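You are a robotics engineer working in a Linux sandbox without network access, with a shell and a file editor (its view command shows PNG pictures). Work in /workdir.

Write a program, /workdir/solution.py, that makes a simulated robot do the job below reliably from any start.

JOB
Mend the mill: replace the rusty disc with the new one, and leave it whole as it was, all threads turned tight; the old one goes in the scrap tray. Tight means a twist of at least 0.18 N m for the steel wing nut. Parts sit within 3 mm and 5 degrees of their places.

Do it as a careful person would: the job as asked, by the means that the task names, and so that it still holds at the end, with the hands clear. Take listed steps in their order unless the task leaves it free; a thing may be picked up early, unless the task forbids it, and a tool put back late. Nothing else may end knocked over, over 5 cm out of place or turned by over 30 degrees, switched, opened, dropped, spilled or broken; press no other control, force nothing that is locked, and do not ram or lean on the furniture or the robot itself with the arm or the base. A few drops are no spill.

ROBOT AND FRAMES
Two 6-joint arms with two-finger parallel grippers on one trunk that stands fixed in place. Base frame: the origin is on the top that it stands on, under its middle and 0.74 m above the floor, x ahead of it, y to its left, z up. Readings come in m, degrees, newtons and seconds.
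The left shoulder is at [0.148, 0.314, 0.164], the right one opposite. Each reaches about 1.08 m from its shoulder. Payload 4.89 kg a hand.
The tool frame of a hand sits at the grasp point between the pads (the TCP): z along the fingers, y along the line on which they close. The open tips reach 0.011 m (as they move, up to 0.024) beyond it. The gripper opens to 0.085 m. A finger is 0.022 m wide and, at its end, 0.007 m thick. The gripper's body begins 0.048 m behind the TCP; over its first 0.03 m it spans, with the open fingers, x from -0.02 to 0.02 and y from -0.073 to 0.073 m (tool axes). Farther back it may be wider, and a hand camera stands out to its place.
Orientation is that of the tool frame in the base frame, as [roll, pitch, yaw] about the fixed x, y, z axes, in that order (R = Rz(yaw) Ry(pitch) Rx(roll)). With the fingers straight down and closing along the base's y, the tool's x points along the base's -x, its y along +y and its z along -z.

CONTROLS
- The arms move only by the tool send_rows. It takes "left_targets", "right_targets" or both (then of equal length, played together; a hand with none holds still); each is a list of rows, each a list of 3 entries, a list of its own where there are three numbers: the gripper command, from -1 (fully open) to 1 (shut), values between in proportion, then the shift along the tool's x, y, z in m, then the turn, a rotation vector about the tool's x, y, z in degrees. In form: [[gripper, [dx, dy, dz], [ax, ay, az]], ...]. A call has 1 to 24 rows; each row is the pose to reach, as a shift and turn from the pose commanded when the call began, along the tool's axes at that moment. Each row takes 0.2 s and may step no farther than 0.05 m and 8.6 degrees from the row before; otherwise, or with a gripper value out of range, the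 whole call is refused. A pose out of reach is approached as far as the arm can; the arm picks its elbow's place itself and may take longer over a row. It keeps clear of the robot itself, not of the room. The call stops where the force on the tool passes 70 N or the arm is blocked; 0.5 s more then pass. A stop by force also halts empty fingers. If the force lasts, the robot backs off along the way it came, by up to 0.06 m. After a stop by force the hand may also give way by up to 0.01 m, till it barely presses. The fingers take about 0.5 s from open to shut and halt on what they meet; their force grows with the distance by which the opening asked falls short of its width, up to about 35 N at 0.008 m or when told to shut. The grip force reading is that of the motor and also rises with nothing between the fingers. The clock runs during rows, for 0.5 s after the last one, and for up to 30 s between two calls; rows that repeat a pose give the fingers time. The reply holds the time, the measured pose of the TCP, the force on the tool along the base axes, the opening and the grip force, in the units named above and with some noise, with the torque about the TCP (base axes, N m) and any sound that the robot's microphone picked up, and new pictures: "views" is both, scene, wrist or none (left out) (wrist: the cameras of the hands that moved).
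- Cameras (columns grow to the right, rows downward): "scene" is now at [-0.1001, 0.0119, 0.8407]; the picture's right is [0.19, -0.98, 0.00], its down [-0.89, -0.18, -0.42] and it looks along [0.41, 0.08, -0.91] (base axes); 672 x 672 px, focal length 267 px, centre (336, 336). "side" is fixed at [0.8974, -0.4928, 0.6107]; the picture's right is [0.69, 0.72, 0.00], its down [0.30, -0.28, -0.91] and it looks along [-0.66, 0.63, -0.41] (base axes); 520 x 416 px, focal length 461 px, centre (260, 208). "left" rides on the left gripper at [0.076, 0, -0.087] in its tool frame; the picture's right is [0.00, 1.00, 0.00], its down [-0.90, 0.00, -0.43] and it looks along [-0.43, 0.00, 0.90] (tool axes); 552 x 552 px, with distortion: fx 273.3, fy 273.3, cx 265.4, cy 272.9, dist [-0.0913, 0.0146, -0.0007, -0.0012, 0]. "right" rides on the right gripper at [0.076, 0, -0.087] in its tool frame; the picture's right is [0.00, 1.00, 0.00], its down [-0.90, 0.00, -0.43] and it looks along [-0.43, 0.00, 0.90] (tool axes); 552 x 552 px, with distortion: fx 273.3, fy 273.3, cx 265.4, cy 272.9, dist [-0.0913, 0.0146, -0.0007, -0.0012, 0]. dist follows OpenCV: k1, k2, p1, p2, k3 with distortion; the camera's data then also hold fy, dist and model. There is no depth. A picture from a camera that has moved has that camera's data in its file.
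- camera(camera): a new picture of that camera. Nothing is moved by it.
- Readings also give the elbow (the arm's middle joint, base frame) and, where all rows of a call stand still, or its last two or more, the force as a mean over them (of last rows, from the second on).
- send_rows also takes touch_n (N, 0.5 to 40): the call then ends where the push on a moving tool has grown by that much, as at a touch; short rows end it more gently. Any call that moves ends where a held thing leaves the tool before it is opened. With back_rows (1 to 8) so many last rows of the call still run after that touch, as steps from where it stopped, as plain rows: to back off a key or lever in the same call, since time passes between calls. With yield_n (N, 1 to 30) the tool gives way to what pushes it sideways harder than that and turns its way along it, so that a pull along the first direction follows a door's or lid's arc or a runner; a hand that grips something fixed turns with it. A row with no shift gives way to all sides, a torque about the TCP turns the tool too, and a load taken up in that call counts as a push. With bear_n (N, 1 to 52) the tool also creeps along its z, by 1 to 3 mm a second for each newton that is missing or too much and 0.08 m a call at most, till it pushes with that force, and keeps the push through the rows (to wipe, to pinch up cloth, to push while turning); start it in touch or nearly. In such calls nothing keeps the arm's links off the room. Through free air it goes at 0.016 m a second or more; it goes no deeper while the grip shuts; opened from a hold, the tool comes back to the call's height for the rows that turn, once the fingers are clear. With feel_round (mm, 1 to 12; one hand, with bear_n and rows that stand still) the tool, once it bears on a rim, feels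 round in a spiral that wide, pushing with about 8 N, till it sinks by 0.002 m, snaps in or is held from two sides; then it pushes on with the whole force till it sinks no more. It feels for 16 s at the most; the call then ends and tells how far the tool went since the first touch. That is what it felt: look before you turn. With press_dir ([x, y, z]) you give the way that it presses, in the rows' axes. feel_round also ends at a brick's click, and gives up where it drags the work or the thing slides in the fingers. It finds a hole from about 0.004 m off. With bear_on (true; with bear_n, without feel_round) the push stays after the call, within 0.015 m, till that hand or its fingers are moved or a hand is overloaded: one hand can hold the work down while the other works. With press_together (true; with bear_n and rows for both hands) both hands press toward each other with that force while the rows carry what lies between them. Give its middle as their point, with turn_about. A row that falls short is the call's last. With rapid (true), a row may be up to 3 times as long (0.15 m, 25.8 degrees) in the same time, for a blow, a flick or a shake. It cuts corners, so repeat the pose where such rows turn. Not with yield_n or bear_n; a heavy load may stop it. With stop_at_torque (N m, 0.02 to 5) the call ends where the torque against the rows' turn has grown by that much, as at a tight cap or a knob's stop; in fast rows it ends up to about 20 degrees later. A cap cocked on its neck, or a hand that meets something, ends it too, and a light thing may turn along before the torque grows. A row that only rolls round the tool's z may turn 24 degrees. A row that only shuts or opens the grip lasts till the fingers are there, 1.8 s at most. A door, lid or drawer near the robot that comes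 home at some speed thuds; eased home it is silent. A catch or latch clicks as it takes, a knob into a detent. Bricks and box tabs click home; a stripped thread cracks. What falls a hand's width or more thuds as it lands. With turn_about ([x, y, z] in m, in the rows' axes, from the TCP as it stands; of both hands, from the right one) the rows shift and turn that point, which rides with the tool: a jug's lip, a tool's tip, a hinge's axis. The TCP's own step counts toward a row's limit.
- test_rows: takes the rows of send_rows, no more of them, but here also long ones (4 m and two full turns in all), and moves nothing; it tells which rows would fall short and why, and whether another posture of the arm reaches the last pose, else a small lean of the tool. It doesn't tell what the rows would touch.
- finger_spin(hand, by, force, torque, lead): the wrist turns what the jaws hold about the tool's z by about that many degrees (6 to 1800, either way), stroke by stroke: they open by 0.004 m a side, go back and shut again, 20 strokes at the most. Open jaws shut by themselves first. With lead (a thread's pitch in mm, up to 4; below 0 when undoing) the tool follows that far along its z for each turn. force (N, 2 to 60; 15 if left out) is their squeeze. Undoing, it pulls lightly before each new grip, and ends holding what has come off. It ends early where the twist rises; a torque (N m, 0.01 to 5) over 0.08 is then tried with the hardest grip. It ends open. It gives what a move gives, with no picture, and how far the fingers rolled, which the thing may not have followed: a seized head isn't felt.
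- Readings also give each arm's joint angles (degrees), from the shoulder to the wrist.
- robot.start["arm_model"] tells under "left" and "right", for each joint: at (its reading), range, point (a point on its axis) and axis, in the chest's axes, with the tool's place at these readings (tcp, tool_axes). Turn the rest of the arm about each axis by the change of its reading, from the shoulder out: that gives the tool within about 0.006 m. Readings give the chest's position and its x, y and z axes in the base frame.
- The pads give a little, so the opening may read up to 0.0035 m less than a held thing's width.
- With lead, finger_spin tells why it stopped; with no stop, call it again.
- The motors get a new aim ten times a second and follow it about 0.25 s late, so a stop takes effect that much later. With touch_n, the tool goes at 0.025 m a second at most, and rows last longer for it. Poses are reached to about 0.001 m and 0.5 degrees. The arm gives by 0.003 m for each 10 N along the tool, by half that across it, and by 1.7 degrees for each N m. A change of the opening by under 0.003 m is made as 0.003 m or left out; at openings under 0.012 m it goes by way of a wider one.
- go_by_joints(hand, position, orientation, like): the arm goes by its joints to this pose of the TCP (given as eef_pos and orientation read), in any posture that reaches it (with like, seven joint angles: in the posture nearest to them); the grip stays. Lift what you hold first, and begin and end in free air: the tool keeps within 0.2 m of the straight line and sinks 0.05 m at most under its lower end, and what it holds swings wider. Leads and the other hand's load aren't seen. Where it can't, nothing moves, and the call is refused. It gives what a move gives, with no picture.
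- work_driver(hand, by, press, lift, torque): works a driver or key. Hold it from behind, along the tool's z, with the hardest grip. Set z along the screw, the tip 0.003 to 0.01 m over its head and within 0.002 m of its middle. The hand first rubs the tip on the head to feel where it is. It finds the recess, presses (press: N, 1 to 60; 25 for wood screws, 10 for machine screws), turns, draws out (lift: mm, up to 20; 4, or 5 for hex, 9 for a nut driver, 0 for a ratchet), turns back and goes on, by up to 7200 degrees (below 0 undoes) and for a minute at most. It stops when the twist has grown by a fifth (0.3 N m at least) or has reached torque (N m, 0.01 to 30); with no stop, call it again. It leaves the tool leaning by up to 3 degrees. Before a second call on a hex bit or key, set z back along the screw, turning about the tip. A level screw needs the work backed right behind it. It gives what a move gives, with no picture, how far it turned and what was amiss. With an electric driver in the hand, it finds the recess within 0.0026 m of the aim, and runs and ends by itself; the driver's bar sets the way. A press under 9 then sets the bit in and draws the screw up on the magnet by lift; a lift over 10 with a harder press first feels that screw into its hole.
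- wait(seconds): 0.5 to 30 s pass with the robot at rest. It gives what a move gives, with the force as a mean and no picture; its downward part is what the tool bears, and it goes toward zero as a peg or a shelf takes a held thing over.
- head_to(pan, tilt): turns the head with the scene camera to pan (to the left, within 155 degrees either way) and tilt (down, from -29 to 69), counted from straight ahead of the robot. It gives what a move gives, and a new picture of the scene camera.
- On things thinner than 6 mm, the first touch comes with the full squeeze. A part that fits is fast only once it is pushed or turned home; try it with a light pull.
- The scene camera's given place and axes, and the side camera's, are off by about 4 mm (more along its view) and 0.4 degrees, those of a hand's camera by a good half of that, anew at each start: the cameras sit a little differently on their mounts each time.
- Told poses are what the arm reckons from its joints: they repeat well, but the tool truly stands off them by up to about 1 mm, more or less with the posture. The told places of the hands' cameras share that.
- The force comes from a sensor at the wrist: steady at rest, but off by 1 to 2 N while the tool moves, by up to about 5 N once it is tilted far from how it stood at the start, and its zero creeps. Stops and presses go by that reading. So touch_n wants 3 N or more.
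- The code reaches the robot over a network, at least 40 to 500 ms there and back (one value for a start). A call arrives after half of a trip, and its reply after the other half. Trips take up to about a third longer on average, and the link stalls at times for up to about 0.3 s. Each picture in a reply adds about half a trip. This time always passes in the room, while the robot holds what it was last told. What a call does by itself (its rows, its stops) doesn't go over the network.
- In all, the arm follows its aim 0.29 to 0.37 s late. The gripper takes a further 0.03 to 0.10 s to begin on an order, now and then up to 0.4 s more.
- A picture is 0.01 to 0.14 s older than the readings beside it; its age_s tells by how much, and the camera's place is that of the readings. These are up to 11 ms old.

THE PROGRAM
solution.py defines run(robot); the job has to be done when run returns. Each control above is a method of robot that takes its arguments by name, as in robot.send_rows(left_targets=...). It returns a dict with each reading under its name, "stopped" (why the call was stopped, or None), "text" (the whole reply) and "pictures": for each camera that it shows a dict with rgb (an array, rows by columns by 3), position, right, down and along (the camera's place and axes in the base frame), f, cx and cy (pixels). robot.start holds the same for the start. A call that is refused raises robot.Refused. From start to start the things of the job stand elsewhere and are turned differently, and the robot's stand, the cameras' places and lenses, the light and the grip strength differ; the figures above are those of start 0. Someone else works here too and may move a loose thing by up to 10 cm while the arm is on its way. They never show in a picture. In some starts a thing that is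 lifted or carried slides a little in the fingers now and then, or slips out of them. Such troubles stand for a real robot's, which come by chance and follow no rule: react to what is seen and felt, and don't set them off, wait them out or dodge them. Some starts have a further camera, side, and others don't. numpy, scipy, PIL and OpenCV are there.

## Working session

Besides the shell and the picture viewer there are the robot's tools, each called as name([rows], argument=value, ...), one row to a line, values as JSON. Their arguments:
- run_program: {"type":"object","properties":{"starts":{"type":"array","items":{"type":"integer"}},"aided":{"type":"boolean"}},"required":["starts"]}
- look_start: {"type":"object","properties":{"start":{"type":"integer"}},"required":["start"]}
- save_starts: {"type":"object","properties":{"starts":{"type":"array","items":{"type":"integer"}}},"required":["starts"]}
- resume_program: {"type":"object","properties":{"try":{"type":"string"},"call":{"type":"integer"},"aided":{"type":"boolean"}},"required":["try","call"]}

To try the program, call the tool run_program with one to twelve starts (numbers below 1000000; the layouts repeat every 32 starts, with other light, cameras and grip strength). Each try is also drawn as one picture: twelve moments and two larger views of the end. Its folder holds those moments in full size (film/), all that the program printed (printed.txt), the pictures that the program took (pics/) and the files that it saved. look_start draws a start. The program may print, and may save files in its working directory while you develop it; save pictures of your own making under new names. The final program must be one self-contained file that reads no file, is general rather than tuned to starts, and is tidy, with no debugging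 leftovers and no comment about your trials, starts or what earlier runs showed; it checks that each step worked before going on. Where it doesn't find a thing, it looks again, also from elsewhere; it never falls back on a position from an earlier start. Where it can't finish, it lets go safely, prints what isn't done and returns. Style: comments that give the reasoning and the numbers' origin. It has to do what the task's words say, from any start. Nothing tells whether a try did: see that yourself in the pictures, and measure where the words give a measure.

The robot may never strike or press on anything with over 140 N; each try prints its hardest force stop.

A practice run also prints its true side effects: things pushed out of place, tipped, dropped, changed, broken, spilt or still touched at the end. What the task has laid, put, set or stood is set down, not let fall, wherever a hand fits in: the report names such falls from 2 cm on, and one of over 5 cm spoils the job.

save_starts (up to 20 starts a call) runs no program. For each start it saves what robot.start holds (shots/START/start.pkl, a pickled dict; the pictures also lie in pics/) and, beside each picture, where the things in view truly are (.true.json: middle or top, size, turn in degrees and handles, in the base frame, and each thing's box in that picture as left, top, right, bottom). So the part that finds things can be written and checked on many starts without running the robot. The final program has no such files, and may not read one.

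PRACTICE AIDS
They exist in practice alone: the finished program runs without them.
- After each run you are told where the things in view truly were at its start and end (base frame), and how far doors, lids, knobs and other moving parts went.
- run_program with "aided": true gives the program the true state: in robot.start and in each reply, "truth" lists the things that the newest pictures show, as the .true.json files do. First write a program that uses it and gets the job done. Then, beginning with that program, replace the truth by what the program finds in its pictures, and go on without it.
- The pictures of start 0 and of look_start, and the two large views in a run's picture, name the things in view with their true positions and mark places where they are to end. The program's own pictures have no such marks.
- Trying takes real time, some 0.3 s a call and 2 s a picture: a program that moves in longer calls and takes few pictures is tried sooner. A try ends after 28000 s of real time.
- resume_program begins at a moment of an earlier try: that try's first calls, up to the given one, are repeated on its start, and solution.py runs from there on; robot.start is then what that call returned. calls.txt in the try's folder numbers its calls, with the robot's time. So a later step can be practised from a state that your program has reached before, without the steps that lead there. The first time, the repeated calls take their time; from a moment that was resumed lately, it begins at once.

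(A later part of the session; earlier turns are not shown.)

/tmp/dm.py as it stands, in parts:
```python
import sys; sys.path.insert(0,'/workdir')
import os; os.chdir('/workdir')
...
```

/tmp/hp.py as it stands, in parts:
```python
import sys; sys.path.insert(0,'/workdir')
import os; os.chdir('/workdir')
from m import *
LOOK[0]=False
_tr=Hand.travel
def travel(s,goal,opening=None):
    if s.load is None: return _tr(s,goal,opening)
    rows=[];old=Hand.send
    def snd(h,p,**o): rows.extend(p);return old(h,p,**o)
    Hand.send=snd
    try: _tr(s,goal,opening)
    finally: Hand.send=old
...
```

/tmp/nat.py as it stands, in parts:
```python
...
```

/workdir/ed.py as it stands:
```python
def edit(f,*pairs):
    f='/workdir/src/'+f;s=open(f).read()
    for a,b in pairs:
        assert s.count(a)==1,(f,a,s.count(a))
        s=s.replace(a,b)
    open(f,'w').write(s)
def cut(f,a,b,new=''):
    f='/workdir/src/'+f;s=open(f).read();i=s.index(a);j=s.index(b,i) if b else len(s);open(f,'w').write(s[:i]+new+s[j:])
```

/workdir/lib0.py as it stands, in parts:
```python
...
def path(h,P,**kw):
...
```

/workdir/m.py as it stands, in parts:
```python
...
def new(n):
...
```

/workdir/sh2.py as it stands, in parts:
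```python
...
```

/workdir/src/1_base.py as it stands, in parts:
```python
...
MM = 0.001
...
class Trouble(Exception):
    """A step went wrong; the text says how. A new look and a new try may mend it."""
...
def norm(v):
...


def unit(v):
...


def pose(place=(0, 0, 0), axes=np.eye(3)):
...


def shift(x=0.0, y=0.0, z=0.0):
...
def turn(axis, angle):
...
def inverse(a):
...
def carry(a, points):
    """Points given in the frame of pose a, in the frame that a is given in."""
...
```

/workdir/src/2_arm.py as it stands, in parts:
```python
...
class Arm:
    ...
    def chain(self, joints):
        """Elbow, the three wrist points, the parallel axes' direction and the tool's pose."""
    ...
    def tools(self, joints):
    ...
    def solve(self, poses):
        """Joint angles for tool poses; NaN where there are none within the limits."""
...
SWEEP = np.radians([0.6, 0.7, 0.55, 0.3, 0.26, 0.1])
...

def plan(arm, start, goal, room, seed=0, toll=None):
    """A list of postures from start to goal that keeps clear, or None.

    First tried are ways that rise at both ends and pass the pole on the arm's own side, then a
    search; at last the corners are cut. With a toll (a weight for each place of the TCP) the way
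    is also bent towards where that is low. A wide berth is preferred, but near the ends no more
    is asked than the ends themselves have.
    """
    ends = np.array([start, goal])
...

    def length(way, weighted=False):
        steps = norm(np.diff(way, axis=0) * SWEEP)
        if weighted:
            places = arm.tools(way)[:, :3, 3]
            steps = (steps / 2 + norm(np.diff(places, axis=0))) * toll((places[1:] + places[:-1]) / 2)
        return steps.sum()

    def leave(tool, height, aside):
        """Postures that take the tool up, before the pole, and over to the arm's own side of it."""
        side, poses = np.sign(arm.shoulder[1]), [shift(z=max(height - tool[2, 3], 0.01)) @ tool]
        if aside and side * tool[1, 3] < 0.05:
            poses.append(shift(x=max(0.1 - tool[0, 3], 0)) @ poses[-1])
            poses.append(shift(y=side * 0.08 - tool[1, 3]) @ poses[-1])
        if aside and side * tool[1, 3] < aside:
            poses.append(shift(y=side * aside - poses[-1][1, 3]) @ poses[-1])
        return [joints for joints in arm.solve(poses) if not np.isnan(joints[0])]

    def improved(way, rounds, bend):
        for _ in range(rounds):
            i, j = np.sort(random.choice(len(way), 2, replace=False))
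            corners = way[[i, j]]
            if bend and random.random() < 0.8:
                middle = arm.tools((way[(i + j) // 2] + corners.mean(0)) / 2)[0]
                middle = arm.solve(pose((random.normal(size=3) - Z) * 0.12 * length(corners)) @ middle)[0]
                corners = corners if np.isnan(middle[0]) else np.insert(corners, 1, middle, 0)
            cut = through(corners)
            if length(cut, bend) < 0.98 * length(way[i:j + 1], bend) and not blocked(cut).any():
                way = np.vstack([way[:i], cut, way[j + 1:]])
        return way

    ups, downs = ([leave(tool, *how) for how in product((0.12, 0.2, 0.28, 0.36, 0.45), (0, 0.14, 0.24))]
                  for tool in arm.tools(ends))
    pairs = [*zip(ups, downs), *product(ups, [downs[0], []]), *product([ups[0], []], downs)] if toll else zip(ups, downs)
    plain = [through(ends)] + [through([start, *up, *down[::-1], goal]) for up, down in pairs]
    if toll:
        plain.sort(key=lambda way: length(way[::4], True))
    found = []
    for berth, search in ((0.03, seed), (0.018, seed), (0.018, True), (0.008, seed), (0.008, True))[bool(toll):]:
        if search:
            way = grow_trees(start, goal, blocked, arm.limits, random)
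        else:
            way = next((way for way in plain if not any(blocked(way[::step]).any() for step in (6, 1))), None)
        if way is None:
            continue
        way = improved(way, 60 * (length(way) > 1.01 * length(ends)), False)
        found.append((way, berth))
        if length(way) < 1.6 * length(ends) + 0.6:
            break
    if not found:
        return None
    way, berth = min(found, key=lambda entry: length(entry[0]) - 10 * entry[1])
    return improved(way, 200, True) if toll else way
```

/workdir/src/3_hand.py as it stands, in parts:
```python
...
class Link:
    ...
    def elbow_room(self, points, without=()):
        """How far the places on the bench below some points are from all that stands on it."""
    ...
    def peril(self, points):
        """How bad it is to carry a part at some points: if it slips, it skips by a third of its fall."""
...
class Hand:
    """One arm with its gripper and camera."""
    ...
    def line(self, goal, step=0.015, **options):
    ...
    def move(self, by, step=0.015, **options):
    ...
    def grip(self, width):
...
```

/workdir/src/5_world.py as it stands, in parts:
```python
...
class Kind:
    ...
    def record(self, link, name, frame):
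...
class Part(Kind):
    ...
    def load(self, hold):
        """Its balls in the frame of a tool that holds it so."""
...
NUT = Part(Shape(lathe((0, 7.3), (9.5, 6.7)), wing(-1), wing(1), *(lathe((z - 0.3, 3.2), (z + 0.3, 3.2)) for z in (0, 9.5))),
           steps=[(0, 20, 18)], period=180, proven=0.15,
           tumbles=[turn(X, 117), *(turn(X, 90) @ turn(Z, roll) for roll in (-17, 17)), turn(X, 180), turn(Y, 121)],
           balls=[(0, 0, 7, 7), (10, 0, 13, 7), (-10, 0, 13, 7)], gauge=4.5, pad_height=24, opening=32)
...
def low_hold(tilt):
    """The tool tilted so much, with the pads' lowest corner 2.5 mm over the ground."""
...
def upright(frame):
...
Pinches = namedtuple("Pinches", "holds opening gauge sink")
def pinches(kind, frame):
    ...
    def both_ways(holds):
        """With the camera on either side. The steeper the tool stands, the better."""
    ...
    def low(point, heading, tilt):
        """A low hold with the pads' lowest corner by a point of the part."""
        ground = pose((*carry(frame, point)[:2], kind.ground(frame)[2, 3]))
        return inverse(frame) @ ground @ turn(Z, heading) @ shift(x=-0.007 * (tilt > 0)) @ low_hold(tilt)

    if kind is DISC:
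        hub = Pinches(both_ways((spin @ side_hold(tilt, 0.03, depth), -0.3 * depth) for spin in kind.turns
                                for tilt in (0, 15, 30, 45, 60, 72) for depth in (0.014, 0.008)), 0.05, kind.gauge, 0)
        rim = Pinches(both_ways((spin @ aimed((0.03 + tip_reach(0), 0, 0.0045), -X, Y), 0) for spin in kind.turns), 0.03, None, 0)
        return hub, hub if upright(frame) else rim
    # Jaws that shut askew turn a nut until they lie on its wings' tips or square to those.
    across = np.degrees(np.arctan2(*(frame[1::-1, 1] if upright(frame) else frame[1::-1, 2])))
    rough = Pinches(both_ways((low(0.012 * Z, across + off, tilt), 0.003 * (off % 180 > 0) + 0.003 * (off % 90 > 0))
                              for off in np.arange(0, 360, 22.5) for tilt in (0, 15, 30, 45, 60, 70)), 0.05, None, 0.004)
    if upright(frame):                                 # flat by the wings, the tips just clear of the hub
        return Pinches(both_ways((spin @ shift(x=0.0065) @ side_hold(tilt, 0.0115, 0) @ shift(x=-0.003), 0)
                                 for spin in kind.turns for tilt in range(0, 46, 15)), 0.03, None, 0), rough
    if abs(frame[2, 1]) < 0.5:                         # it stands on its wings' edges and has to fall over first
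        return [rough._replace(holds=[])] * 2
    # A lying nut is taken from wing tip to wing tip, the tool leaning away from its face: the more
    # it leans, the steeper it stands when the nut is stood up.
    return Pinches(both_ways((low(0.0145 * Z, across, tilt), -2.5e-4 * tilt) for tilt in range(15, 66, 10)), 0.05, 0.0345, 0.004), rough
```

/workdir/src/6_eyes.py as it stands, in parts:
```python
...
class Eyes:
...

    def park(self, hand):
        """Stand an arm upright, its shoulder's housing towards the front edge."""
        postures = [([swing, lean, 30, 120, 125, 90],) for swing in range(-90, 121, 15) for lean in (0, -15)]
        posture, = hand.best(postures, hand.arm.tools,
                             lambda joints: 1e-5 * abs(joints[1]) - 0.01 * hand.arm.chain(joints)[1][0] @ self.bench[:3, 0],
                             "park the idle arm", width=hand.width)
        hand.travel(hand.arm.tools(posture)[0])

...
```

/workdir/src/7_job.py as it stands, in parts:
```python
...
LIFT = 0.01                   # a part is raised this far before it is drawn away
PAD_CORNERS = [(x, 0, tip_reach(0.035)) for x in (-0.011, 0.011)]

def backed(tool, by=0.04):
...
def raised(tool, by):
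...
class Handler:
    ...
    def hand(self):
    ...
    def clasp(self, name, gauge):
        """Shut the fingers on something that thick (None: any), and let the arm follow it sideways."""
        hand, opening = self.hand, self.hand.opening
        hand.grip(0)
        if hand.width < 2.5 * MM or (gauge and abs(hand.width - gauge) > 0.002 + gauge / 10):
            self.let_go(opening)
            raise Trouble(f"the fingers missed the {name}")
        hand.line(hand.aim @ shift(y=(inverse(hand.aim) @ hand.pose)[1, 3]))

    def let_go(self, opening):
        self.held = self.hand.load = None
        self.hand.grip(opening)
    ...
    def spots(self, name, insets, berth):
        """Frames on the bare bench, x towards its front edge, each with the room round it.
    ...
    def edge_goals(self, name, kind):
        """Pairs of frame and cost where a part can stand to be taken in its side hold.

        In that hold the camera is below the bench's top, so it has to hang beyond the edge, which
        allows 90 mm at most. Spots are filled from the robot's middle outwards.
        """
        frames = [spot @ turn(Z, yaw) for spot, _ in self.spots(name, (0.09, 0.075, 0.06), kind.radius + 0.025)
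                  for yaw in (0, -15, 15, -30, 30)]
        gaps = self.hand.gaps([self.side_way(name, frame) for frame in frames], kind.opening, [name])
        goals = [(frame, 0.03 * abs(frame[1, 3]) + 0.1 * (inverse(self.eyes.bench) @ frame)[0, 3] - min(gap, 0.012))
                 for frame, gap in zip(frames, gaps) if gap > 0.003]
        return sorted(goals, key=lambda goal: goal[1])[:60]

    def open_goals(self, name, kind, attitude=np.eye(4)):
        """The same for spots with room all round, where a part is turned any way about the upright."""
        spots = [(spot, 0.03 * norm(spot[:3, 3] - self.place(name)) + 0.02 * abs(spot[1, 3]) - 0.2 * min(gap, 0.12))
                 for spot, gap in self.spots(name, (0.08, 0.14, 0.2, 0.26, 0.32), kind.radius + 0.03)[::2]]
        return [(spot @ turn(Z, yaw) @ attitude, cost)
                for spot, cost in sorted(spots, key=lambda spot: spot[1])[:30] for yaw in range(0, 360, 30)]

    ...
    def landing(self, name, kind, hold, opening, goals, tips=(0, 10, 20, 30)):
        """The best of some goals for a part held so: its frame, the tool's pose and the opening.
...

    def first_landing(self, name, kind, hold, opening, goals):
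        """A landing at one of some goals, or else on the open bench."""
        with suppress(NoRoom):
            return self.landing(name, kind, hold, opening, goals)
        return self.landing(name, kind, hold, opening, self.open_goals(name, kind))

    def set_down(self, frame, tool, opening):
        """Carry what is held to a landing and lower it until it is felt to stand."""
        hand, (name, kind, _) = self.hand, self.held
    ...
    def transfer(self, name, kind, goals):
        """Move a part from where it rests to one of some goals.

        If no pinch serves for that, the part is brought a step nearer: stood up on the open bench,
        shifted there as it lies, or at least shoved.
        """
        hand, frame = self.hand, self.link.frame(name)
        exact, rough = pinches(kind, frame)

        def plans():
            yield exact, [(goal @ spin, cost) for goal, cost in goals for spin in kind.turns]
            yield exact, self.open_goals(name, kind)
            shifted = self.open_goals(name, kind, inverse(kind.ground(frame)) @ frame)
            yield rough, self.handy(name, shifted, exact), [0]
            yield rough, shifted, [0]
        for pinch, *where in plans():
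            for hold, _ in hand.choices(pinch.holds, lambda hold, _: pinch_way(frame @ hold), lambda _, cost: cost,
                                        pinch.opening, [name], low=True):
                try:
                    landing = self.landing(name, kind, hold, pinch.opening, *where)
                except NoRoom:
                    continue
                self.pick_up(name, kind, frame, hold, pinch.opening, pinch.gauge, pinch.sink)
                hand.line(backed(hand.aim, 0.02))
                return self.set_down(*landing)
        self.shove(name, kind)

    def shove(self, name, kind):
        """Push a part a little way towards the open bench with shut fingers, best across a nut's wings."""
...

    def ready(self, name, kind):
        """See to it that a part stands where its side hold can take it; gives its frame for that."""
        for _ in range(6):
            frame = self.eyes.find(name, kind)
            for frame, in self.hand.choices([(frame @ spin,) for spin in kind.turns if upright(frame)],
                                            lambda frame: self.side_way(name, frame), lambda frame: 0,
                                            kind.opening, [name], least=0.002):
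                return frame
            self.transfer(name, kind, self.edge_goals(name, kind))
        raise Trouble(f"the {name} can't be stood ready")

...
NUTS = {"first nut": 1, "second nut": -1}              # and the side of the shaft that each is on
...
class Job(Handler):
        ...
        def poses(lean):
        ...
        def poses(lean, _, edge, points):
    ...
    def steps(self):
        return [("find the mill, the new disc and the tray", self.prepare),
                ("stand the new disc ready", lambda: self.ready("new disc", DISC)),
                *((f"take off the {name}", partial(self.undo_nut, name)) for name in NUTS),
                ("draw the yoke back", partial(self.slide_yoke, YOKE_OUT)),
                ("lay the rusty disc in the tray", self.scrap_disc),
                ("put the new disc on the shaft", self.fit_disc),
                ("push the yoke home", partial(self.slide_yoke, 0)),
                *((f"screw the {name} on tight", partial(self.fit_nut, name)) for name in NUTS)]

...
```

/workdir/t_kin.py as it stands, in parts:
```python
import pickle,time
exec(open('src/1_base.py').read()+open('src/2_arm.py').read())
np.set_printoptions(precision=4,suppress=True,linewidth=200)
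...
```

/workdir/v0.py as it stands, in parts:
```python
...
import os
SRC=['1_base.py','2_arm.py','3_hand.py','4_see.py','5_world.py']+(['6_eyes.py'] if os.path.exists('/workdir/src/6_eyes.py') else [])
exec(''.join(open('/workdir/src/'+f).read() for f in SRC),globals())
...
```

```bash
cd /workdir
cp /tmp/dm.py /tmp/hp.py /tmp/nat.py . ; cat > /tmp/e5.py <<'EOF'
import sys; sys.path.insert(0,'/workdir')
from ed import *
cut('7_job.py','''        self.shove(name, kind)
''','''    def ready(self''','''        try:
            self.drag(self.hand, name, kind)
        except NoRoom:                                 # as round the arm's own foot, where only the other one reaches
            self.eyes.park(hand, hand.arm.shoulder - frame[:3, 3])
            try:
                self.drag(hand.other, name, kind)
            finally:
                self.eyes.park(hand.other)

    def drag(self, hand, name, kind):
        """Draw a part towards the open bench with shut fingers pressed on it. One that stands on edge falls over."""
        frame = self.link.frame(name)
        ground = kind.ground(frame)
        top = raised(ground, np.ptp(carry(frame, kind.shape.ends)[..., 2]) - 0.005)

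        def room(pull):
            places = ground[:3, 3] + np.outer((0.5, 1), pull)
            return np.minimum(np.minimum(self.link.elbow_room(places, [name]), -self.link.over_bench(places)), 0.12).mean()

        def way(tool, pull, _):
            return [backed(raised(tool, 0.012), 0.02), tool, pose(pull) @ tool, backed(pose(pull) @ raised(tool, 0.012), 0.02)]
        pulls = sorted((turn(Z, heading)[:3, 0] * 0.06 for heading in range(0, 360, 30)), key=lambda pull: -room(pull))[:4]
        how = hand.best([(top @ turn(Z, heading) @ low_hold(tilt) @ turn(Z, flip), pull, 5e-5 * tilt - 0.3 * room(pull))
                         for pull in pulls for heading in range(0, 360, 30) for tilt in (0, 20, 40, 55, 70) for flip in (0, 180)],
                        way, lambda tool, pull, cost: cost, f"get at the {name}", width=0, without=[name], low=True)
        hand.grip(0)
        hand.travel(way(*how)[0])
        hand.line(raised(how[0], 0.012), touch_n=5)
        hand.line(raised(how[0], ground[2, 3] - top[2, 3]), MM, touch_n=5)
        kind.record(self.link, name, pose(how[1]) @ frame)
        hand.move(how[1], 4 * MM, touch_n=15)
        hand.line(backed(raised(hand.aim, 0.012), 0.02))

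''')
edit('7_job.py',('shifted there as it lies, or at least shoved.','shifted there as it lies, or at least dragged.'),
('self.drag(self.hand, name, kind)','self.drag(hand, name, kind)'),
('''        allows 90 mm at most. Spots are filled from the robot's middle outwards.
''','''        allows 90 mm at most. Nuts skip far if they slip, so they get the roomy middle between post
        and shoulder, and a disc stands aside, near the shoulder.
'''),
('''        frames = [spot @ turn(Z, yaw) for spot, _ in self.spots(name, (0.09, 0.075, 0.06), kind.radius + 0.025)
                  for yaw in (0, -15, 15, -30, 30)]
''','''        frames = [spot @ turn(Z, yaw) for spot, _ in self.spots(name, (0.09, 0.075, 0.06), kind.radius + 0.025)
                  for yaw in (0, -15, 15, -30, 30)]
        best = self.hand.arm.shoulder[1] * (0.37 if kind is NUT else 0.72)
'''),
('0.03 * abs(frame[1, 3]) + 0.1 *','0.1 * abs(frame[1, 3] - best) + 0.1 *'),
('''        hand, opening = self.hand, self.hand.opening
        hand.grip(0)
        if hand.width < 2.5 * MM or (gauge and abs(hand.width - gauge) > 0.002 + gauge / 10):
            self.let_go(opening)
            raise Trouble(f"the fingers missed the {name}")
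''','''        hand, opening = self.hand, self.hand.opening
        try:
            hand.grip(0)
            if hand.width < 2.5 * MM or (gauge and abs(hand.width - gauge) > 0.002 + gauge / 10):
                raise Trouble(f"the fingers missed the {name}")
        except Trouble:
            self.let_go(opening)
            raise
'''),
('''    def first_landing(self, name, kind, hold, opening, goals):
        """A landing at one of some goals, or else on the open bench."""
        with suppress(NoRoom):
            return self.landing(name, kind, hold, opening, goals)
        return self.landing(name, kind, hold, opening, self.open_goals(name, kind))
''','''    def first_landing(self, name, kind, hold, opening, goals):
        """A landing at one of some goals, or else on the open bench: standing, or as the hand has it now."""
        with suppress(NoRoom):
            return self.landing(name, kind, hold, opening, goals)
        with suppress(NoRoom):
            return self.landing(name, kind, hold, opening, self.open_goals(name, kind))
        return self.landing(name, kind, hold, opening, self.open_goals(name, kind, self.hand.pose @ inverse(hold)), [0])
'''),
('''    def open_goals(self, name, kind, attitude=np.eye(4)):
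        """The same for spots with room all round, where a part is turned any way about the upright."""
''','''    def open_goals(self, name, kind, attitude=np.eye(4)):
        """The same for spots with room all round, where a part is turned any way about the upright."""
        attitude = inverse(kind.ground(attitude)) @ attitude
'''),
('self.open_goals(name, kind, inverse(kind.ground(frame)) @ frame)','self.open_goals(name, kind, frame)'))
edit('6_eyes.py',('''    def park(self, hand):
        """Stand an arm upright, its shoulder's housing towards the front edge."""
''','''    def park(self, hand, towards=None):
        """Stand an arm upright, its shoulder's housing turned that way or else to the front edge."""
        towards = self.bench[:3, 0] if towards is None else unit(towards)
'''),('hand.arm.chain(joints)[1][0] @ self.bench[:3, 0]','hand.arm.chain(joints)[1][0] @ towards'),('"park the idle arm"','f"park the {hand.name} arm"'))
edit('5_world.py',('''    # Jaws that shut askew turn a nut until they lie on its wings' tips or square to those.
    across = np.degrees(np.arctan2(*(frame[1::-1, 1] if upright(frame) else frame[1::-1, 2])))
    rough = Pinches(both_ways((low(0.012 * Z, across + off, tilt), 0.003 * (off % 180 > 0) + 0.003 * (off % 90 > 0))
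                              for off in np.arange(0, 360, 22.5) for tilt in (0, 15, 30, 45, 60, 70)), 0.05, None, 0.004)
''','''    # Only from wing tip to wing tip: jaws that shut along a nut's bore lever it against the bench.
    across = np.degrees(np.arctan2(*(frame[1::-1, 1] if upright(frame) else frame[1::-1, 2])))
    rough = Pinches(both_ways((low(0.013 * Z, across + side + off, tilt), 2e-4 * abs(off)) for side in (0, 180)
                              for off in (0, -15, 15) for tilt in (0, 15, 30, 45, 60, 70)), 0.05, 0.0345, 0.004)
'''),('''    # A lying nut is taken from wing tip to wing tip, the tool leaning away from its face: the more
    # it leans, the steeper it stands when the nut is stood up.
''','''    # The more the tool leans away from a lying nut's face, the steeper it stands when the nut is stood up.
'''))
edit('2_arm.py',('''    def leave(tool, height, aside):
        """Postures that take the tool up, before the pole, and over to the arm's own side of it."""
''','''    def leave(tool, height, aside, level):
        """Postures that take the tool up, before the pole, over to the arm's own side of it and down to a level."""
'''),('''        return [joints for joints in arm.solve(poses)''','''        if level:
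            poses.append(shift(z=level - poses[-1][2, 3]) @ poses[-1])
        return [joints for joints in arm.solve(poses)'''),
('''    def length(way, weighted=False):
        steps = norm(np.diff(way, axis=0) * SWEEP)
        if weighted:''','''    def length(way, weighted=bool(toll)):
        steps = norm(np.diff(way, axis=0) * SWEEP)
        if weighted:'''),
('if length(cut, bend) < 0.98 * length(way[i:j + 1], bend) and','if length(cut) < 0.98 * length(way[i:j + 1]) and'),
('0.12 * length(corners))','0.12 * length(corners, False))'),
('''    ups, downs = ([leave(tool, *how) for how in product((0.12, 0.2, 0.28, 0.36, 0.45), (0, 0.14, 0.24))]
                  for tool in arm.tools(ends))
''','''    hows = list(product((0.12, 0.2, 0.28, 0.36, 0.45), (0, 0.14, 0.24), (0, 0.06, 0.09) if toll else [0]))
    ups, downs = ([leave(tool, *how) for how in hows] for tool in arm.tools(ends))
'''),
('plain.sort(key=lambda way: length(way[::4], True))','plain.sort(key=lambda way: length(way[::4]))'),
('''        way = improved(way, 60 * (length(way) > 1.01 * length(ends)), False)
        found.append((way, berth))
        if length(way) < 1.6 * length(ends) + 0.6:''','''        way = improved(way, 60 * (length(way, False) > 1.01 * length(ends, False)), False)
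        found.append((way, berth))
        if length(way, False) < 1.6 * length(ends, False) + 0.6:'''),
('length(entry[0]) - 10 * entry[1]','length(entry[0], False) - 10 * entry[1]'))
EOF
python3 /tmp/e5.py; python3 -c "
import pickle;d=pickle.load(open('/workdir/shots/1/start.pkl','rb'));print(d['arm_model']['right']['range'])"; (timeout 570 python3 hp.py 1 0 > /tmp/h1.txt 2>&1 &); timeout 570 python3 hp.py 3 2; cat /tmp/h1.txt
```

```text
[[-170.0, 170.0], [-95.0, 112.0], [0.0, 0.0], [2.0, 164.0], [-66.0, 273.0], [-170.0, 170.0], [-175.0, 175.0]]
3
   new disc 27 (312 0 74) (260 -28 81) (209 -58 81) (146 -105 74) (108 -131 72) (71 -155 75) (30 -196 76) (8 -229 76) (-4 -257 74)
   first nut 52 (34 152 184) (69 89 203) (92 7 167) (104 -72 131) (94 -164 98) (68 -204 104) (49 -194 95) (14 -170 76) (-10 -158 61)
   second nut 42 (39 42 185) (84 -70 229) (102 -140 244) (112 -181 220) (91 -187 178) (59 -176 126) (10 -158 105) (-26 -116 75) (-51 -100 61)
   rusty disc 32 (65 108 195) (66 128 197) (69 151 205) (70 172 207) (69 192 203) (67 206 194) (62 222 177) (49 224 137) (38 190 84)
   new disc 41 (-11 -257 64) (4 -249 88) (21 -239 104) (40 -230 120) (60 -192 157) (86 -136 213) (93 -43 246) (85 59 248) (65 102 195)
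   first nut 3 (-14 -168 68) (-21 -178 70) (-22 -180 71)
   first nut 40 (-17 -182 60) (18 -196 77) (45 -213 87) (60 -207 97) (75 -178 118) (89 -135 134) (109 6 198) (79 102 210) (23 167 171)
   second nut 41 (-47 -109 61) (-23 -156 86) (21 -184 93) (48 -148 169) (70 -122 239) (118 -77 285) (113 -40 238) (70 19 204) (29 63 177)
2
   new disc 13 (32 -188 60) (21 -199 62) (15 -204 64) (8 -209 67) (-10 -235 66) (-23 -261 67) (-21 -269 69) (-19 -278 71) (-19 -292 72)
   first nut 32 (18 -66 169) (-2 -92 139) (-14 -115 116) (-22 -136 100) (-23 -149 88) (-23 -156 81) (-21 -160 74) (-20 -159 68) (-20 -155 62)
   second nut 32 (24 -161 168) (24 -163 163) (24 -162 152) (21 -156 142) (15 -147 131) (7 -138 122) (-8 -122 105) (-25 -108 81) (-40 -100 61)
   rusty disc 33 (69 -96 215) (93 -82 261) (110 -44 247) (127 -5 222) (142 26 191) (148 43 167) (154 59 140) (160 72 111) (165 83 77)
   new disc 33 (-26 -291 65) (-19 -276 82) (-10 -263 100) (1 -252 119) (14 -244 138) (29 -233 158) (44 -209 180) (61 -161 206) (63 -100 195)
   first nut 3 (-14 -168 68) (-21 -178 70) (-22 -180 71)
   first nut 29 (-31 -181 59) (-18 -197 63) (-15 -204 63) (-15 -206 62) (-20 -193 67) (-17 -150 92) (-9 -118 119) (-2 -98 152) (25 -59 179)
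   second nut 31 (-35 -103 61) (-12 -122 80) (12 -152 100) (23 -170 110) (27 -177 122) (27 -177 133) (26 -174 143) (25 -168 159) (23 -160 172)
1
   new disc 9 (99 -236 69) (85 -235 70) (70 -235 71) (55 -237 72) (40 -240 72) (25 -244 73) (11 -249 74) (-2 -256 74) (-4 -257 74)
   first nut 58 (35 66 175) (73 -1 177) (98 -70 169) (107 -142 140) (98 -200 76) (75 -216 70) (55 -197 71) (24 -175 68) (-10 -158 61)
   second nut 30 (15 -79 160) (-15 -117 133) (-33 -149 109) (-49 -197 85) (-53 -230 75) (-53 -272 69) (-49 -303 65) (-45 -320 62) (-40 -338 61)
   rusty disc 30 (69 3 200) (86 30 223) (101 55 245) (118 87 266) (128 107 277) (137 136 269) (133 174 218) (118 203 161) (93 231 84)
   new disc 33 (-14 -253 61) (-13 -234 69) (-10 -210 81) (-2 -181 98) (8 -151 119) (26 -122 149) (49 -97 188) (64 -43 205) (65 -3 195)
   first nut 51 (-8 -158 65) (23 -174 78) (50 -194 87) (72 -215 87) (85 -222 82) (93 -165 128) (85 -49 206) (59 16 196) (23 82 165)
   second nut 30 (-41 -334 54) (-42 -317 51) (-39 -300 52) (-22 -273 60) (-4 -253 68) (14 -216 84) (13 -160 109) (15 -118 135) (23 -71 170)
0
   new disc 45 (158 176 63) (171 194 74) (180 213 75) (189 231 75) (198 254 76) (207 277 77) (214 296 77) (216 309 80) (225 336 72)
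   first nut 26 (181 46 160) (193 66 134) (202 86 112) (208 104 94) (212 120 80) (215 139 68) (218 150 63) (221 158 61) (225 163 61)
   second nut 26 (177 157 167) (182 150 156) (187 142 144) (194 135 133) (201 127 121) (213 118 104) (222 112 89) (232 106 74) (240 101 61)
   rusty disc 32 (139 93 198) (150 67 206) (159 39 208) (166 10 204) (170 -20 191) (170 -44 176) (166 -74 151) (158 -102 117) (148 -123 77)
   new disc 23 (230 322 71) (233 285 105) (229 249 135) (222 226 155) (209 194 183) (192 163 204) (180 145 211) (149 110 208) (136 100 195)
   first nut 26 (224 161 56) (222 153 60) (220 142 68) (219 129 79) (215 114 91) (207 91 111) (198 72 130) (186 52 154) (176 40 172)
   second nut 26 (236 104 60) (225 115 68) (214 129 70) (205 143 71) (200 150 82) (195 152 109) (189 153 134) (181 155 158) (176 160 172)
```

```bash
cd /workdir; cat > /tmp/e6.py <<'EOF'
import sys; sys.path.insert(0,'/workdir')
from ed import *
edit('7_job.py',('''        allows 90 mm at most. Nuts skip far if they slip, so they get the roomy middle between post
        and shoulder, and a disc stands aside, near the shoulder.
''','''        allows 90 mm at most.
'''),('''        best = self.hand.arm.shoulder[1] * (0.37 if kind is NUT else 0.72)
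''','''        best = np.sign(self.hand.arm.shoulder[1]) * ASIDE.get(name, 0.3)
'''),('0.1 * abs(frame[1, 3] - best) + 0.1 *','0.3 * abs(frame[1, 3] - best) + 0.1 *'),
('''PAD_CORNERS =''','''# Nuts skip far if they slip, so they are kept where there is most room, between post and shoulder.
ASIDE = {"first nut": 0.2, "second nut": 0.14}
PAD_CORNERS ='''),
('partial(self.fit_nut, name)) for name in NUTS)]','partial(self.fit_nut, name)) for name in reversed(NUTS))]'))
EOF
python3 /tmp/e6.py; (timeout 570 python3 hp.py 1 0 19 > /tmp/h1.txt 2>&1 &); timeout 570 python3 hp.py 3 2 17; sleep 15; cat /tmp/h1.txt
```

```text
3
   new disc 27 (310 0 74) (264 -48 87) (207 -64 86) (139 -97 82) (94 -128 77) (50 -164 77) (5 -207 76) (-19 -242 76) (-34 -277 74)
   first nut 43 (42 153 186) (83 81 210) (97 -26 199) (90 -157 125) (67 -207 147) (51 -210 135) (28 -202 108) (4 -198 80) (-10 -198 61)
   second nut 49 (36 49 173) (83 -19 140) (95 -114 117) (89 -201 87) (80 -227 76) (67 -208 80) (40 -181 79) (2 -156 72) (-36 -140 61)
   rusty disc 32 (65 108 195) (66 128 197) (69 151 205) (70 172 207) (69 192 203) (67 206 194) (62 222 177) (49 224 137) (38 190 84)
   new disc 42 (-40 -277 65) (-16 -269 89) (5 -264 96) (28 -258 98) (81 -204 105) (108 -115 131) (104 -14 205) (83 59 239) (65 102 195)
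   second nut 43 (-34 -145 64) (-6 -155 88) (54 -171 95) (106 -151 166) (127 -159 180) (131 -128 196) (128 -102 176) (96 0 180) (29 63 177)
   first nut 40 (-7 -197 60) (14 -198 87) (37 -204 115) (57 -209 138) (78 -193 149) (109 -127 151) (108 19 199) (74 105 204) (23 167 171)
2
   new disc 13 (32 -188 60) (21 -199 62) (15 -204 64) (8 -209 67) (-10 -235 66) (-23 -261 67) (-21 -269 69) (-19 -278 71) (-19 -292 72)
   first nut 30 (21 -63 174) (9 -82 166) (1 -103 139) (-6 -132 112) (-8 -152 97) (-10 -174 85) (-12 -187 78) (-16 -193 73) (-20 -200 62)
   second nut 31 (23 -162 165) (25 -171 146) (25 -177 131) (23 -178 121) (18 -176 108) (8 -170 96) (-1 -164 86) (-16 -157 70) (-25 -138 61)
   rusty disc 33 (69 -96 215) (93 -82 261) (110 -44 247) (127 -5 222) (142 26 191) (148 43 167) (154 59 140) (160 72 111) (165 83 77)
   new disc 30 (-29 -286 71) (-29 -258 105) (-26 -236 118) (-19 -207 141) (-10 -188 161) (4 -163 190) (23 -136 205) (35 -125 208) (63 -100 195)
   second nut 31 (-23 -144 59) (-17 -170 71) (-11 -190 82) (-5 -191 93) (1 -190 107) (7 -185 122) (11 -180 133) (16 -170 152) (23 -160 172)
   first nut 29 (-18 -200 59) (-9 -206 64) (-8 -206 66) (-10 -201 68) (-14 -186 76) (-14 -154 97) (-7 -122 126) (-1 -100 158) (25 -59 179)
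17
   new disc 25 (260 -179 71) (263 -188 74) (266 -197 77) (269 -207 80) (268 -213 81) (261 -215 81) (250 -214 80) (235 -211 77) (226 -210 75)
   new disc 2 (226 -222 73) (226 -230 75)
   new disc 2 (226 -215 74) (226 -210 75)
   new disc 2 (226 -222 73) (226 -230 75)
   new disc 2 (226 -215 74) (226 -210 75)
   new disc 2 (226 -222 73) (226 -230 75)
1
   new disc 11 (99 -236 69) (85 -235 70) (70 -235 70) (41 -239 71) (27 -243 72) (13 -248 72) (-13 -262 73) (-26 -270 74) (-34 -277 74)
   first nut 45 (39 68 174) (83 -10 202) (100 -124 199) (87 -213 127) (70 -230 99) (51 -220 94) (33 -211 87) (11 -203 78) (-10 -198 61)
   second nut 30 (22 -75 159) (14 -90 136) (8 -102 121) (1 -117 105) (-2 -127 97) (-9 -141 82) (-16 -152 69) (-25 -151 66) (-25 -138 61)
   rusty disc 30 (69 3 200) (86 30 223) (101 55 245) (118 87 266) (128 107 277) (137 136 269) (133 174 218) (118 203 161) (93 231 84)
   new disc 36 (-42 -270 62) (-37 -250 75) (-26 -222 96) (-12 -198 117) (6 -172 144) (25 -133 167) (43 -93 192) (59 -34 205) (65 -3 195)
   second nut 30 (-21 -138 57) (-2 -156 61) (2 -156 65) (5 -152 70) (7 -143 76) (9 -127 89) (12 -108 108) (17 -91 131) (23 -71 170)
   first nut 47 (-7 -198 63) (19 -206 76) (44 -217 81) (60 -225 83) (77 -231 85) (94 -184 126) (102 -93 189) (72 12 206) (23 82 165)
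0
   new disc 45 (158 176 63) (171 194 74) (180 213 75) (189 231 75) (198 254 76) (207 277 77) (214 296 77) (216 309 80) (225 336 72)
   first nut 26 (181 46 160) (193 66 134) (202 86 112) (208 104 94) (212 120 80) (215 139 68) (218 150 63) (221 158 61) (225 163 61)
   second nut 26 (177 157 167) (182 150 156) (187 142 144) (194 135 133) (201 127 121) (213 118 104) (222 112 89) (232 106 74) (240 101 61)
   rusty disc 32 (139 93 198) (150 67 206) (159 39 208) (166 10 204) (170 -20 191) (170 -44 176) (166 -74 151) (158 -102 117) (148 -123 77)
   new disc 23 (230 322 71) (233 285 105) (229 249 135) (222 226 155) (209 194 183) (192 163 204) (180 145 211) (149 110 208) (136 100 195)
   second nut 26 (237 101 60) (226 100 72) (215 94 81) (205 89 92) (197 94 109) (191 118 132) (186 136 147) (180 152 160) (176 160 172)
   first nut 26 (224 161 56) (222 153 60) (219 143 65) (216 130 73) (213 116 84) (206 92 106) (198 73 127) (187 54 152) (176 40 172)
19
   new disc 17 (16 -127 69) (14 -144 68) (11 -161 69) (7 -178 69) (3 -195 70) (0 -213 70) (-6 -231 71) (-12 -249 73) (-19 -267 74)
   first nut 45 (43 110 185) (84 21 200) (95 -74 185) (89 -174 129) (75 -229 85) (58 -212 86) (39 -196 83) (14 -179 76) (-10 -168 61)
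   second nut 34 (23 -47 156) (23 -58 139) (17 -72 124) (5 -88 106) (-10 -106 85) (-27 -123 71) (-29 -125 67) (-38 -117 63) (-50 -110 62)
   rusty disc 33 (63 59 199) (61 75 201) (63 95 206) (70 119 210) (74 141 208) (76 160 197) (77 176 181) (71 181 141) (63 154 86)
   new disc 43 (-28 -260 63) (-10 -251 74) (8 -244 86) (32 -239 98) (53 -231 111) (70 -195 140) (90 -96 203) (81 12 234) (64 55 198)
   second nut 36 (-46 -112 58) (-32 -119 62) (-20 -122 65) (-10 -117 67) (1 -106 76) (12 -93 92) (24 -78 116) (24 -56 143) (25 -46 169)
   first nut 50 (-5 -170 58) (24 -184 74) (51 -202 86) (68 -208 94) (82 -204 103) (94 -108 153) (84 -4 188) (69 59 188) (23 125 169)Traceback (most recent call last):
  File "/workdir/hp.py", line 18, in <module>
    for what,step in job.steps(): step()
                                  ~~~~^^
  File "<string>", line 1966, in <lambda>
  File "<string>", line 1629, in ready
h.Trouble: the new disc can't be stood ready
```

```bash
cd /workdir; for r in 034_start3 038_start3 038_start8; do echo == $r; grep -n -A2 "left the tool" runs/$r/log.txt | grep -A2 -E "65\.[0-9] +-202|30\.[0-9] +-236|-65\.[0-9] +-240" | cut -c1-330; done; python3 - <<'EOF'
import sys; sys.path.insert(0,'/workdir')
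import sh2,numpy as np
for r in ('034_start3','038_start3','038_start8'):
    L=sh2.load(r);last=None;print(r)
    for k,s in enumerate(L):
        T=[tuple(int(v*1e3) for v in x['centre']) for x in s['truth'] if 'nut' in x['name'] and abs(x['centre'][2]-.125)>.003]
        if T!=last and T: print('  ',k,s['call'],s['tag'],T,'tool',(s['tool'][:3,3]*1e3).astype(int))
        last=T
EOF
```

```text
== 034_start3
67:    #287 571.0 stopped in row 19: the held thing left the tool ['heard: thud'] [  65.2 -202.2  202.4] [-3.0, -1.3, 1.5] 0.0
68-FAIL Trouble('a part slipped out of the fingers') #287 571.0 send < travel < put_on < fit_nut < logged N[108,100,124]/90 y[92,100,124]/90 n[-18,-281,10]/0 n[-3,-242,6]/117 R[42,191,25]/0
69-   spot ['first nut'] -> (0.217,<[   8.4 -245.2    7.3] up0.00 y-108>) #291 573.5 cpu1
== 038_start3
68:    #278 549.1 stopped in row 21: the held thing left the tool ['heard: thud'] [  30.6 -236.4  139.9] [-3.7, -1.3, 2.1] 0.0
69-FAIL Slip('a part slipped out of the fingers') #278 549.1 send < send < travel < set_down < take_off < remove_nut < undo_nut < logged N[-5,-141,21]/0 y[92,100,124]/90 n[80,-267,18]/121 n[-19,-241,10]/0 R[108,100,124]/90
70-   spot ['second nut'] -> (0.0261,<[ -94.4 -474.9   10.8] up-0.45 y-2>) #282 552.6 cpu3
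== 038_start8
97:    #404 808.6 stopped in row 1: the held thing left the tool  [ -65.8 -240.9  258.7] [1.6, -0.1, 0.0] 0.0
98-   spot ['second nut'] -> (0.131,<[ 152.7 -138.1    0.3] up1.00 y135>) #405 808.6 cpu2
99-   spot ['second nut'] -> (0.0668,<[ -28.9 -699.9    7.3] up0.00 y-76>) #421 836.3 cpu2
034_start3
   15 126 find first nut [(-3, -221, 10)] tool [ -35 -170   88]
   18 174 find second nut [(-18, -281, 10), (-3, -221, 10)] tool [ -60 -256   93]
   30 291 find first nut [(-18, -281, 10), (-3, -242, 6)] tool [  48 -184   94]
038_start3
   15 124 find first nut [(70, -261, 7)] tool [  39 -191   94]
   18 156 find first nut [(121, -130, 7)] tool [ 115 -140   93]
   21 182 find first nut [(88, -205, 7)] tool [  60 -168   96]
   24 211 find first nut [(148, -108, 10)] tool [122 -95  93]
   27 243 find first nut [(-19, -241, 10)] tool [ -43 -196   93]
   30 282 find second nut [(80, -267, 18), (-19, -241, 10)] tool [  -2 -230   88]
038_start8
   17 129 find first nut [(-3, -219, 10)] tool [ -28 -175   94]
   20 172 find second nut [(-3, -299, 10), (-3, -219, 10)] tool [ -62 -286   88]
   30 337 on_axis first nut [(-3, -299, 10)] tool [ 41 -81 198]
   33 365 find second nut [(-3, -301, 10)] tool [ -10 -218   88]
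   36 387 find second nut [(9, -261, 55)] tool [   9 -242   88]
   37 391 tour  [(-15, -236, 150)] tool [ -15 -217  183]
   38 395 tour  [(-39, -246, 150)] tool [ -53 -232  183]
   39 400 tour  [(-66, -261, 146)] tool [ -81 -256  181]
   40 405 tour  [(-182, -307, -637)] tool [ -65 -240  258]
   41 411 find second nut [(-322, -80, -733)] tool [ 186 -172  104]
```

```bash
cd /workdir; cat > /tmp/e7.py <<'EOF'
import sys; sys.path.insert(0,'/workdir')
from ed import *
edit('7_job.py',('''        allows 90 mm at most.
''','''        allows 90 mm at most. Spots are filled from the robot's middle outwards.
'''),('''        best = np.sign(self.hand.arm.shoulder[1]) * ASIDE.get(name, 0.3)
''',''),('0.3 * abs(frame[1, 3] - best) + 0.1 *','0.03 * abs(frame[1, 3]) + 0.1 *'),
('''# Nuts skip far if they slip, so they are kept where there is most room, between post and shoulder.
ASIDE = {"first nut": 0.2, "second nut": 0.14}
''',''),
('partial(self.fit_nut, name)) for name in reversed(NUTS))]','partial(self.fit_nut, name)) for name in NUTS)]'))
EOF
python3 /tmp/e7.py; (timeout 570 python3 hp.py 1 19 > /tmp/h1.txt 2>&1 &); timeout 570 python3 hp.py 3 17 | grep -v rusty; sleep 15; grep -v rusty /tmp/h1.txt
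```

```text
3
   new disc 28 (319 9 77) (283 -15 85) (225 -47 85) (183 -71 81) (110 -95 75) (61 -120 67) (43 -123 70) (20 -127 75) (-4 -140 75)
   first nut 43 (42 153 186) (82 81 211) (132 0 162) (179 -159 70) (120 -198 76) (86 -239 90) (50 -250 103) (0 -234 76) (-10 -238 61)
   second nut 41 (41 49 182) (85 -70 201) (64 -202 183) (36 -230 160) (14 -253 141) (-2 -270 123) (-22 -291 110) (-36 -310 88) (-33 -308 61)
   new disc 50 (-8 -139 63) (27 -153 78) (90 -180 92) (116 -197 100) (102 -177 116) (109 -112 138) (111 -20 159) (87 44 200) (65 102 195)
   first nut 40 (-8 -236 59) (7 -229 82) (45 -219 84) (104 -216 69) (141 -181 84) (131 -102 127) (111 4 193) (78 98 205) (23 167 171)
   second nut 44 (-34 -308 64) (-31 -302 103) (-16 -285 117) (-1 -270 131) (19 -248 151) (45 -227 171) (79 -171 204) (67 0 213) (29 63 177)
17
   new disc 32 (240 -180 71) (170 -203 65) (130 -203 103) (81 -186 166) (30 -176 179) (5 -162 169) (4 -146 139) (1 -134 102) (-4 -130 75)
   first nut 40 (40 39 189) (69 -2 268) (84 -44 320) (91 -85 348) (74 -115 310) (46 -123 240) (2 -160 138) (-21 -202 86) (-21 -230 61)
   second nut 30 (18 -116 161) (0 -144 130) (-11 -166 111) (-20 -198 90) (-23 -221 79) (-24 -250 68) (-21 -276 62) (-16 -292 60) (-10 -308 61)
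   new disc 30 (-9 -131 68) (13 -142 101) (25 -150 119) (36 -153 138) (43 -150 151) (51 -144 171) (59 -133 192) (63 -100 204) (63 -50 195)
   first nut 42 (-21 -227 65) (6 -212 100) (55 -208 150) (84 -194 234) (103 -203 316) (96 -101 278) (80 -20 234) (54 18 201) (29 46 169)
   second nut 30 (-12 -304 55) (-15 -290 53) (-14 -279 50) (-13 -260 49) (-11 -244 51) (-4 -220 57) (1 -175 89) (6 -137 133) (23 -110 172)
1
   new disc 24 (113 -234 70) (108 -220 76) (99 -205 74) (87 -191 74) (71 -177 74) (59 -168 74) (38 -155 74) (12 -146 74) (-6 -141 74)
   first nut 47 (37 68 172) (85 -11 195) (103 -122 177) (107 -185 104) (81 -229 69) (56 -249 69) (32 -251 78) (2 -255 82) (-10 -240 61)
   second nut 29 (16 -79 160) (-11 -114 126) (-26 -145 101) (-35 -177 82) (-40 -217 65) (-39 -249 57) (-35 -269 56) (-30 -286 57) (-25 -300 61)
   new disc 39 (-15 -143 57) (-6 -185 70) (32 -161 84) (75 -159 99) (114 -159 130) (106 -92 216) (104 -14 295) (84 -4 237) (65 -3 195)
   first nut 46 (-8 -239 64) (14 -236 82) (33 -235 93) (53 -234 105) (70 -229 115) (92 -201 132) (98 -75 197) (73 7 206) (23 82 165)
   second nut 29 (-27 -296 54) (-31 -280 49) (-29 -265 50) (-17 -247 56) (5 -221 69) (18 -184 89) (16 -144 110) (17 -105 138) (23 -71 170)
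19
   new disc 27 (22 -116 70) (19 -120 71) (16 -124 72) (11 -129 72) (8 -133 73) (5 -137 74) (1 -142 74) (-1 -146 74) (-4 -150 75)
   first nut 46 (44 111 179) (85 19 195) (93 -73 181) (79 -184 124) (63 -247 82) (44 -249 78) (24 -249 73) (6 -248 67) (-10 -248 61)
   second nut 35 (24 -52 158) (17 -86 128) (0 -133 105) (-25 -193 83) (-36 -237 73) (-36 -276 72) (-31 -302 68) (-30 -309 68) (-35 -310 62)
   new disc 40 (-23 -136 70) (11 -133 96) (71 -128 141) (96 -92 238) (116 -48 321) (116 8 339) (106 99 333) (88 102 259) (64 55 198)
   first nut 43 (-8 -246 59) (5 -236 80) (21 -225 102) (43 -216 130) (63 -212 154) (79 -175 173) (100 -40 199) (75 58 208) (23 125 169)
   second nut 38 (-34 -309 55) (-36 -299 49) (-40 -284 47) (-45 -259 49) (-46 -227 51) (-35 -180 60) (-17 -117 98) (0 -79 134) (25 -46 169)
```

```bash
cd /workdir; cat > /tmp/pl.py <<'EOF'
import sys; sys.path.insert(0,'/workdir')
import os; os.chdir('/workdir')
from m import *
import h
LOOK[0]=False
src=open('src/2_arm.py').read();src=src[src.index('def plan('):]
def variant(*pairs):
    s=src
    for a,b in pairs: assert a in s,a; s=s.replace(a,b)
    g=dict(vars(h));exec(s,g);return g['plan']
allb=('if length(way, False) < 1.6 * length(ends, False) + 0.6:','if not toll and length(way) < 1.6 * length(ends) + 0.6:')
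pick=('length(entry[0], False) - 10 * entry[1]','length(entry[0]) * (1 - 10 * entry[1])')
nosearch=('        if search:\n','        if search and found and toll:\n            continue\n        if search:\n')
more=('improved(way, 200, True)','improved(way, 600, True)')
noise=('@ middle)[0]','@ middle @ turn(random.normal(size=3), 30 * length(corners, False)))[0]')
inner=('way = improved(way, 60 * (length(way, False) > 1.01 * length(ends, False)), False)','way = improved(way, 150, True) if toll else way')
V={'now':variant(),'allb':variant(allb,pick,nosearch),'more':variant(more),'noise':variant(more,noise),'all':variant(allb,pick,nosearch,noise,more),'inner':variant(allb,pick,nosearch,noise,inner)}
_tr=Hand.travel
def travel(s,goal,opening=None):
    if s.load is not None and max(goal[2,3],s.aim[2,3])>.14:
        room=s.room(s.width,s.load);a,b=s.arm.solve([s.aim,goal]);out=[]
        for k,f in V.items():
            t=time.process_time();w=f(s.arm,a,b,room,0,s.link.peril);P=s.arm.tools(w)[:,:3,3]
            st=norm(np.diff(w,axis=0)*SWEEP)/2+norm(np.diff(P,axis=0))
            out.append('%s %.2f z%d %.0fs'%(k,(st*s.link.peril(P[1:])).sum(),P[:,2].max()*1e3,time.process_time()-t))
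        print(WORLD['job'].held[0][:6],' | '.join(out),flush=True)
    _tr(s,goal,opening)
Hand.travel=travel
for n in map(int,sys.argv[1:]):
    job,m=new(n);print(n)
    for what,step in job.steps(): step()
EOF
(timeout 570 python3 /tmp/pl.py 19 > /tmp/h1.txt 2>&1 &); timeout 570 python3 /tmp/pl.py 17; sleep 15; cat /tmp/h1.txt
```

```text
17
first  now 15.41 z350 5s | allb 10.28 z212 6s | more 15.41 z350 7s | noise 15.44 z351 8s | all 9.02 z191 8s | inner 11.18 z241 7s
second now 5.30 z170 1s | allb 5.30 z170 1s | more 5.30 z170 1s | noise 5.30 z170 1s | all 5.30 z170 1s | inner 5.30 z170 1s
rusty  now 12.10 z339 4s | allb 12.10 z339 5s | more 10.80 z274 6s | noise 10.34 z269 5s | all 10.34 z269 6s | inner 10.48 z282 5s
new di now 5.00 z204 2s | allb 5.00 z204 2s | more 4.96 z204 3s | noise 4.86 z206 3s | all 4.95 z204 3s | inner 5.16 z210 2s
first  now 13.07 z323 5s | allb 9.86 z207 6s | more 11.01 z263 8s | noise 12.28 z309 7s | all 9.26 z201 8s | inner 7.76 z192 7s
second now 2.54 z172 1s | allb 2.54 z172 1s | more 2.49 z172 1s | noise 2.48 z172 1s | all 2.48 z172 1s | inner 2.61 z172 1s
19
first  now 9.54 z196 2s | allb 9.54 z196 3s | more 8.42 z196 4s | noise 8.68 z196 3s | all 8.86 z196 4s | inner 9.44 z207 3s
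second now 7.92 z168 2s | allb 6.20 z168 2s | more 7.80 z168 3s | noise 7.94 z169 3s | all 6.94 z168 3s | inner 7.45 z168 2s
rusty  now 5.45 z212 3s | allb 5.45 z212 4s | more 5.41 z210 4s | noise 5.54 z210 4s | all 5.54 z210 5s | inner 5.85 z220 4s
new di now 13.67 z340 5s | allb 6.96 z198 6s | more 13.31 z340 7s | noise 11.08 z303 7s | all 6.82 z203 8s | inner 6.91 z210 7s
first  now 9.98 z211 2s | allb 8.39 z198 3s | more 9.24 z211 4s | noise 8.87 z211 4s | all 8.10 z203 5s | inner 9.62 z199 4s
second now 4.06 z169 2s | allb 3.90 z169 2s | more 3.99 z169 3s | noise 3.69 z169 3s | all 3.71 z169 3s | inner 3.91 z169 2s
```

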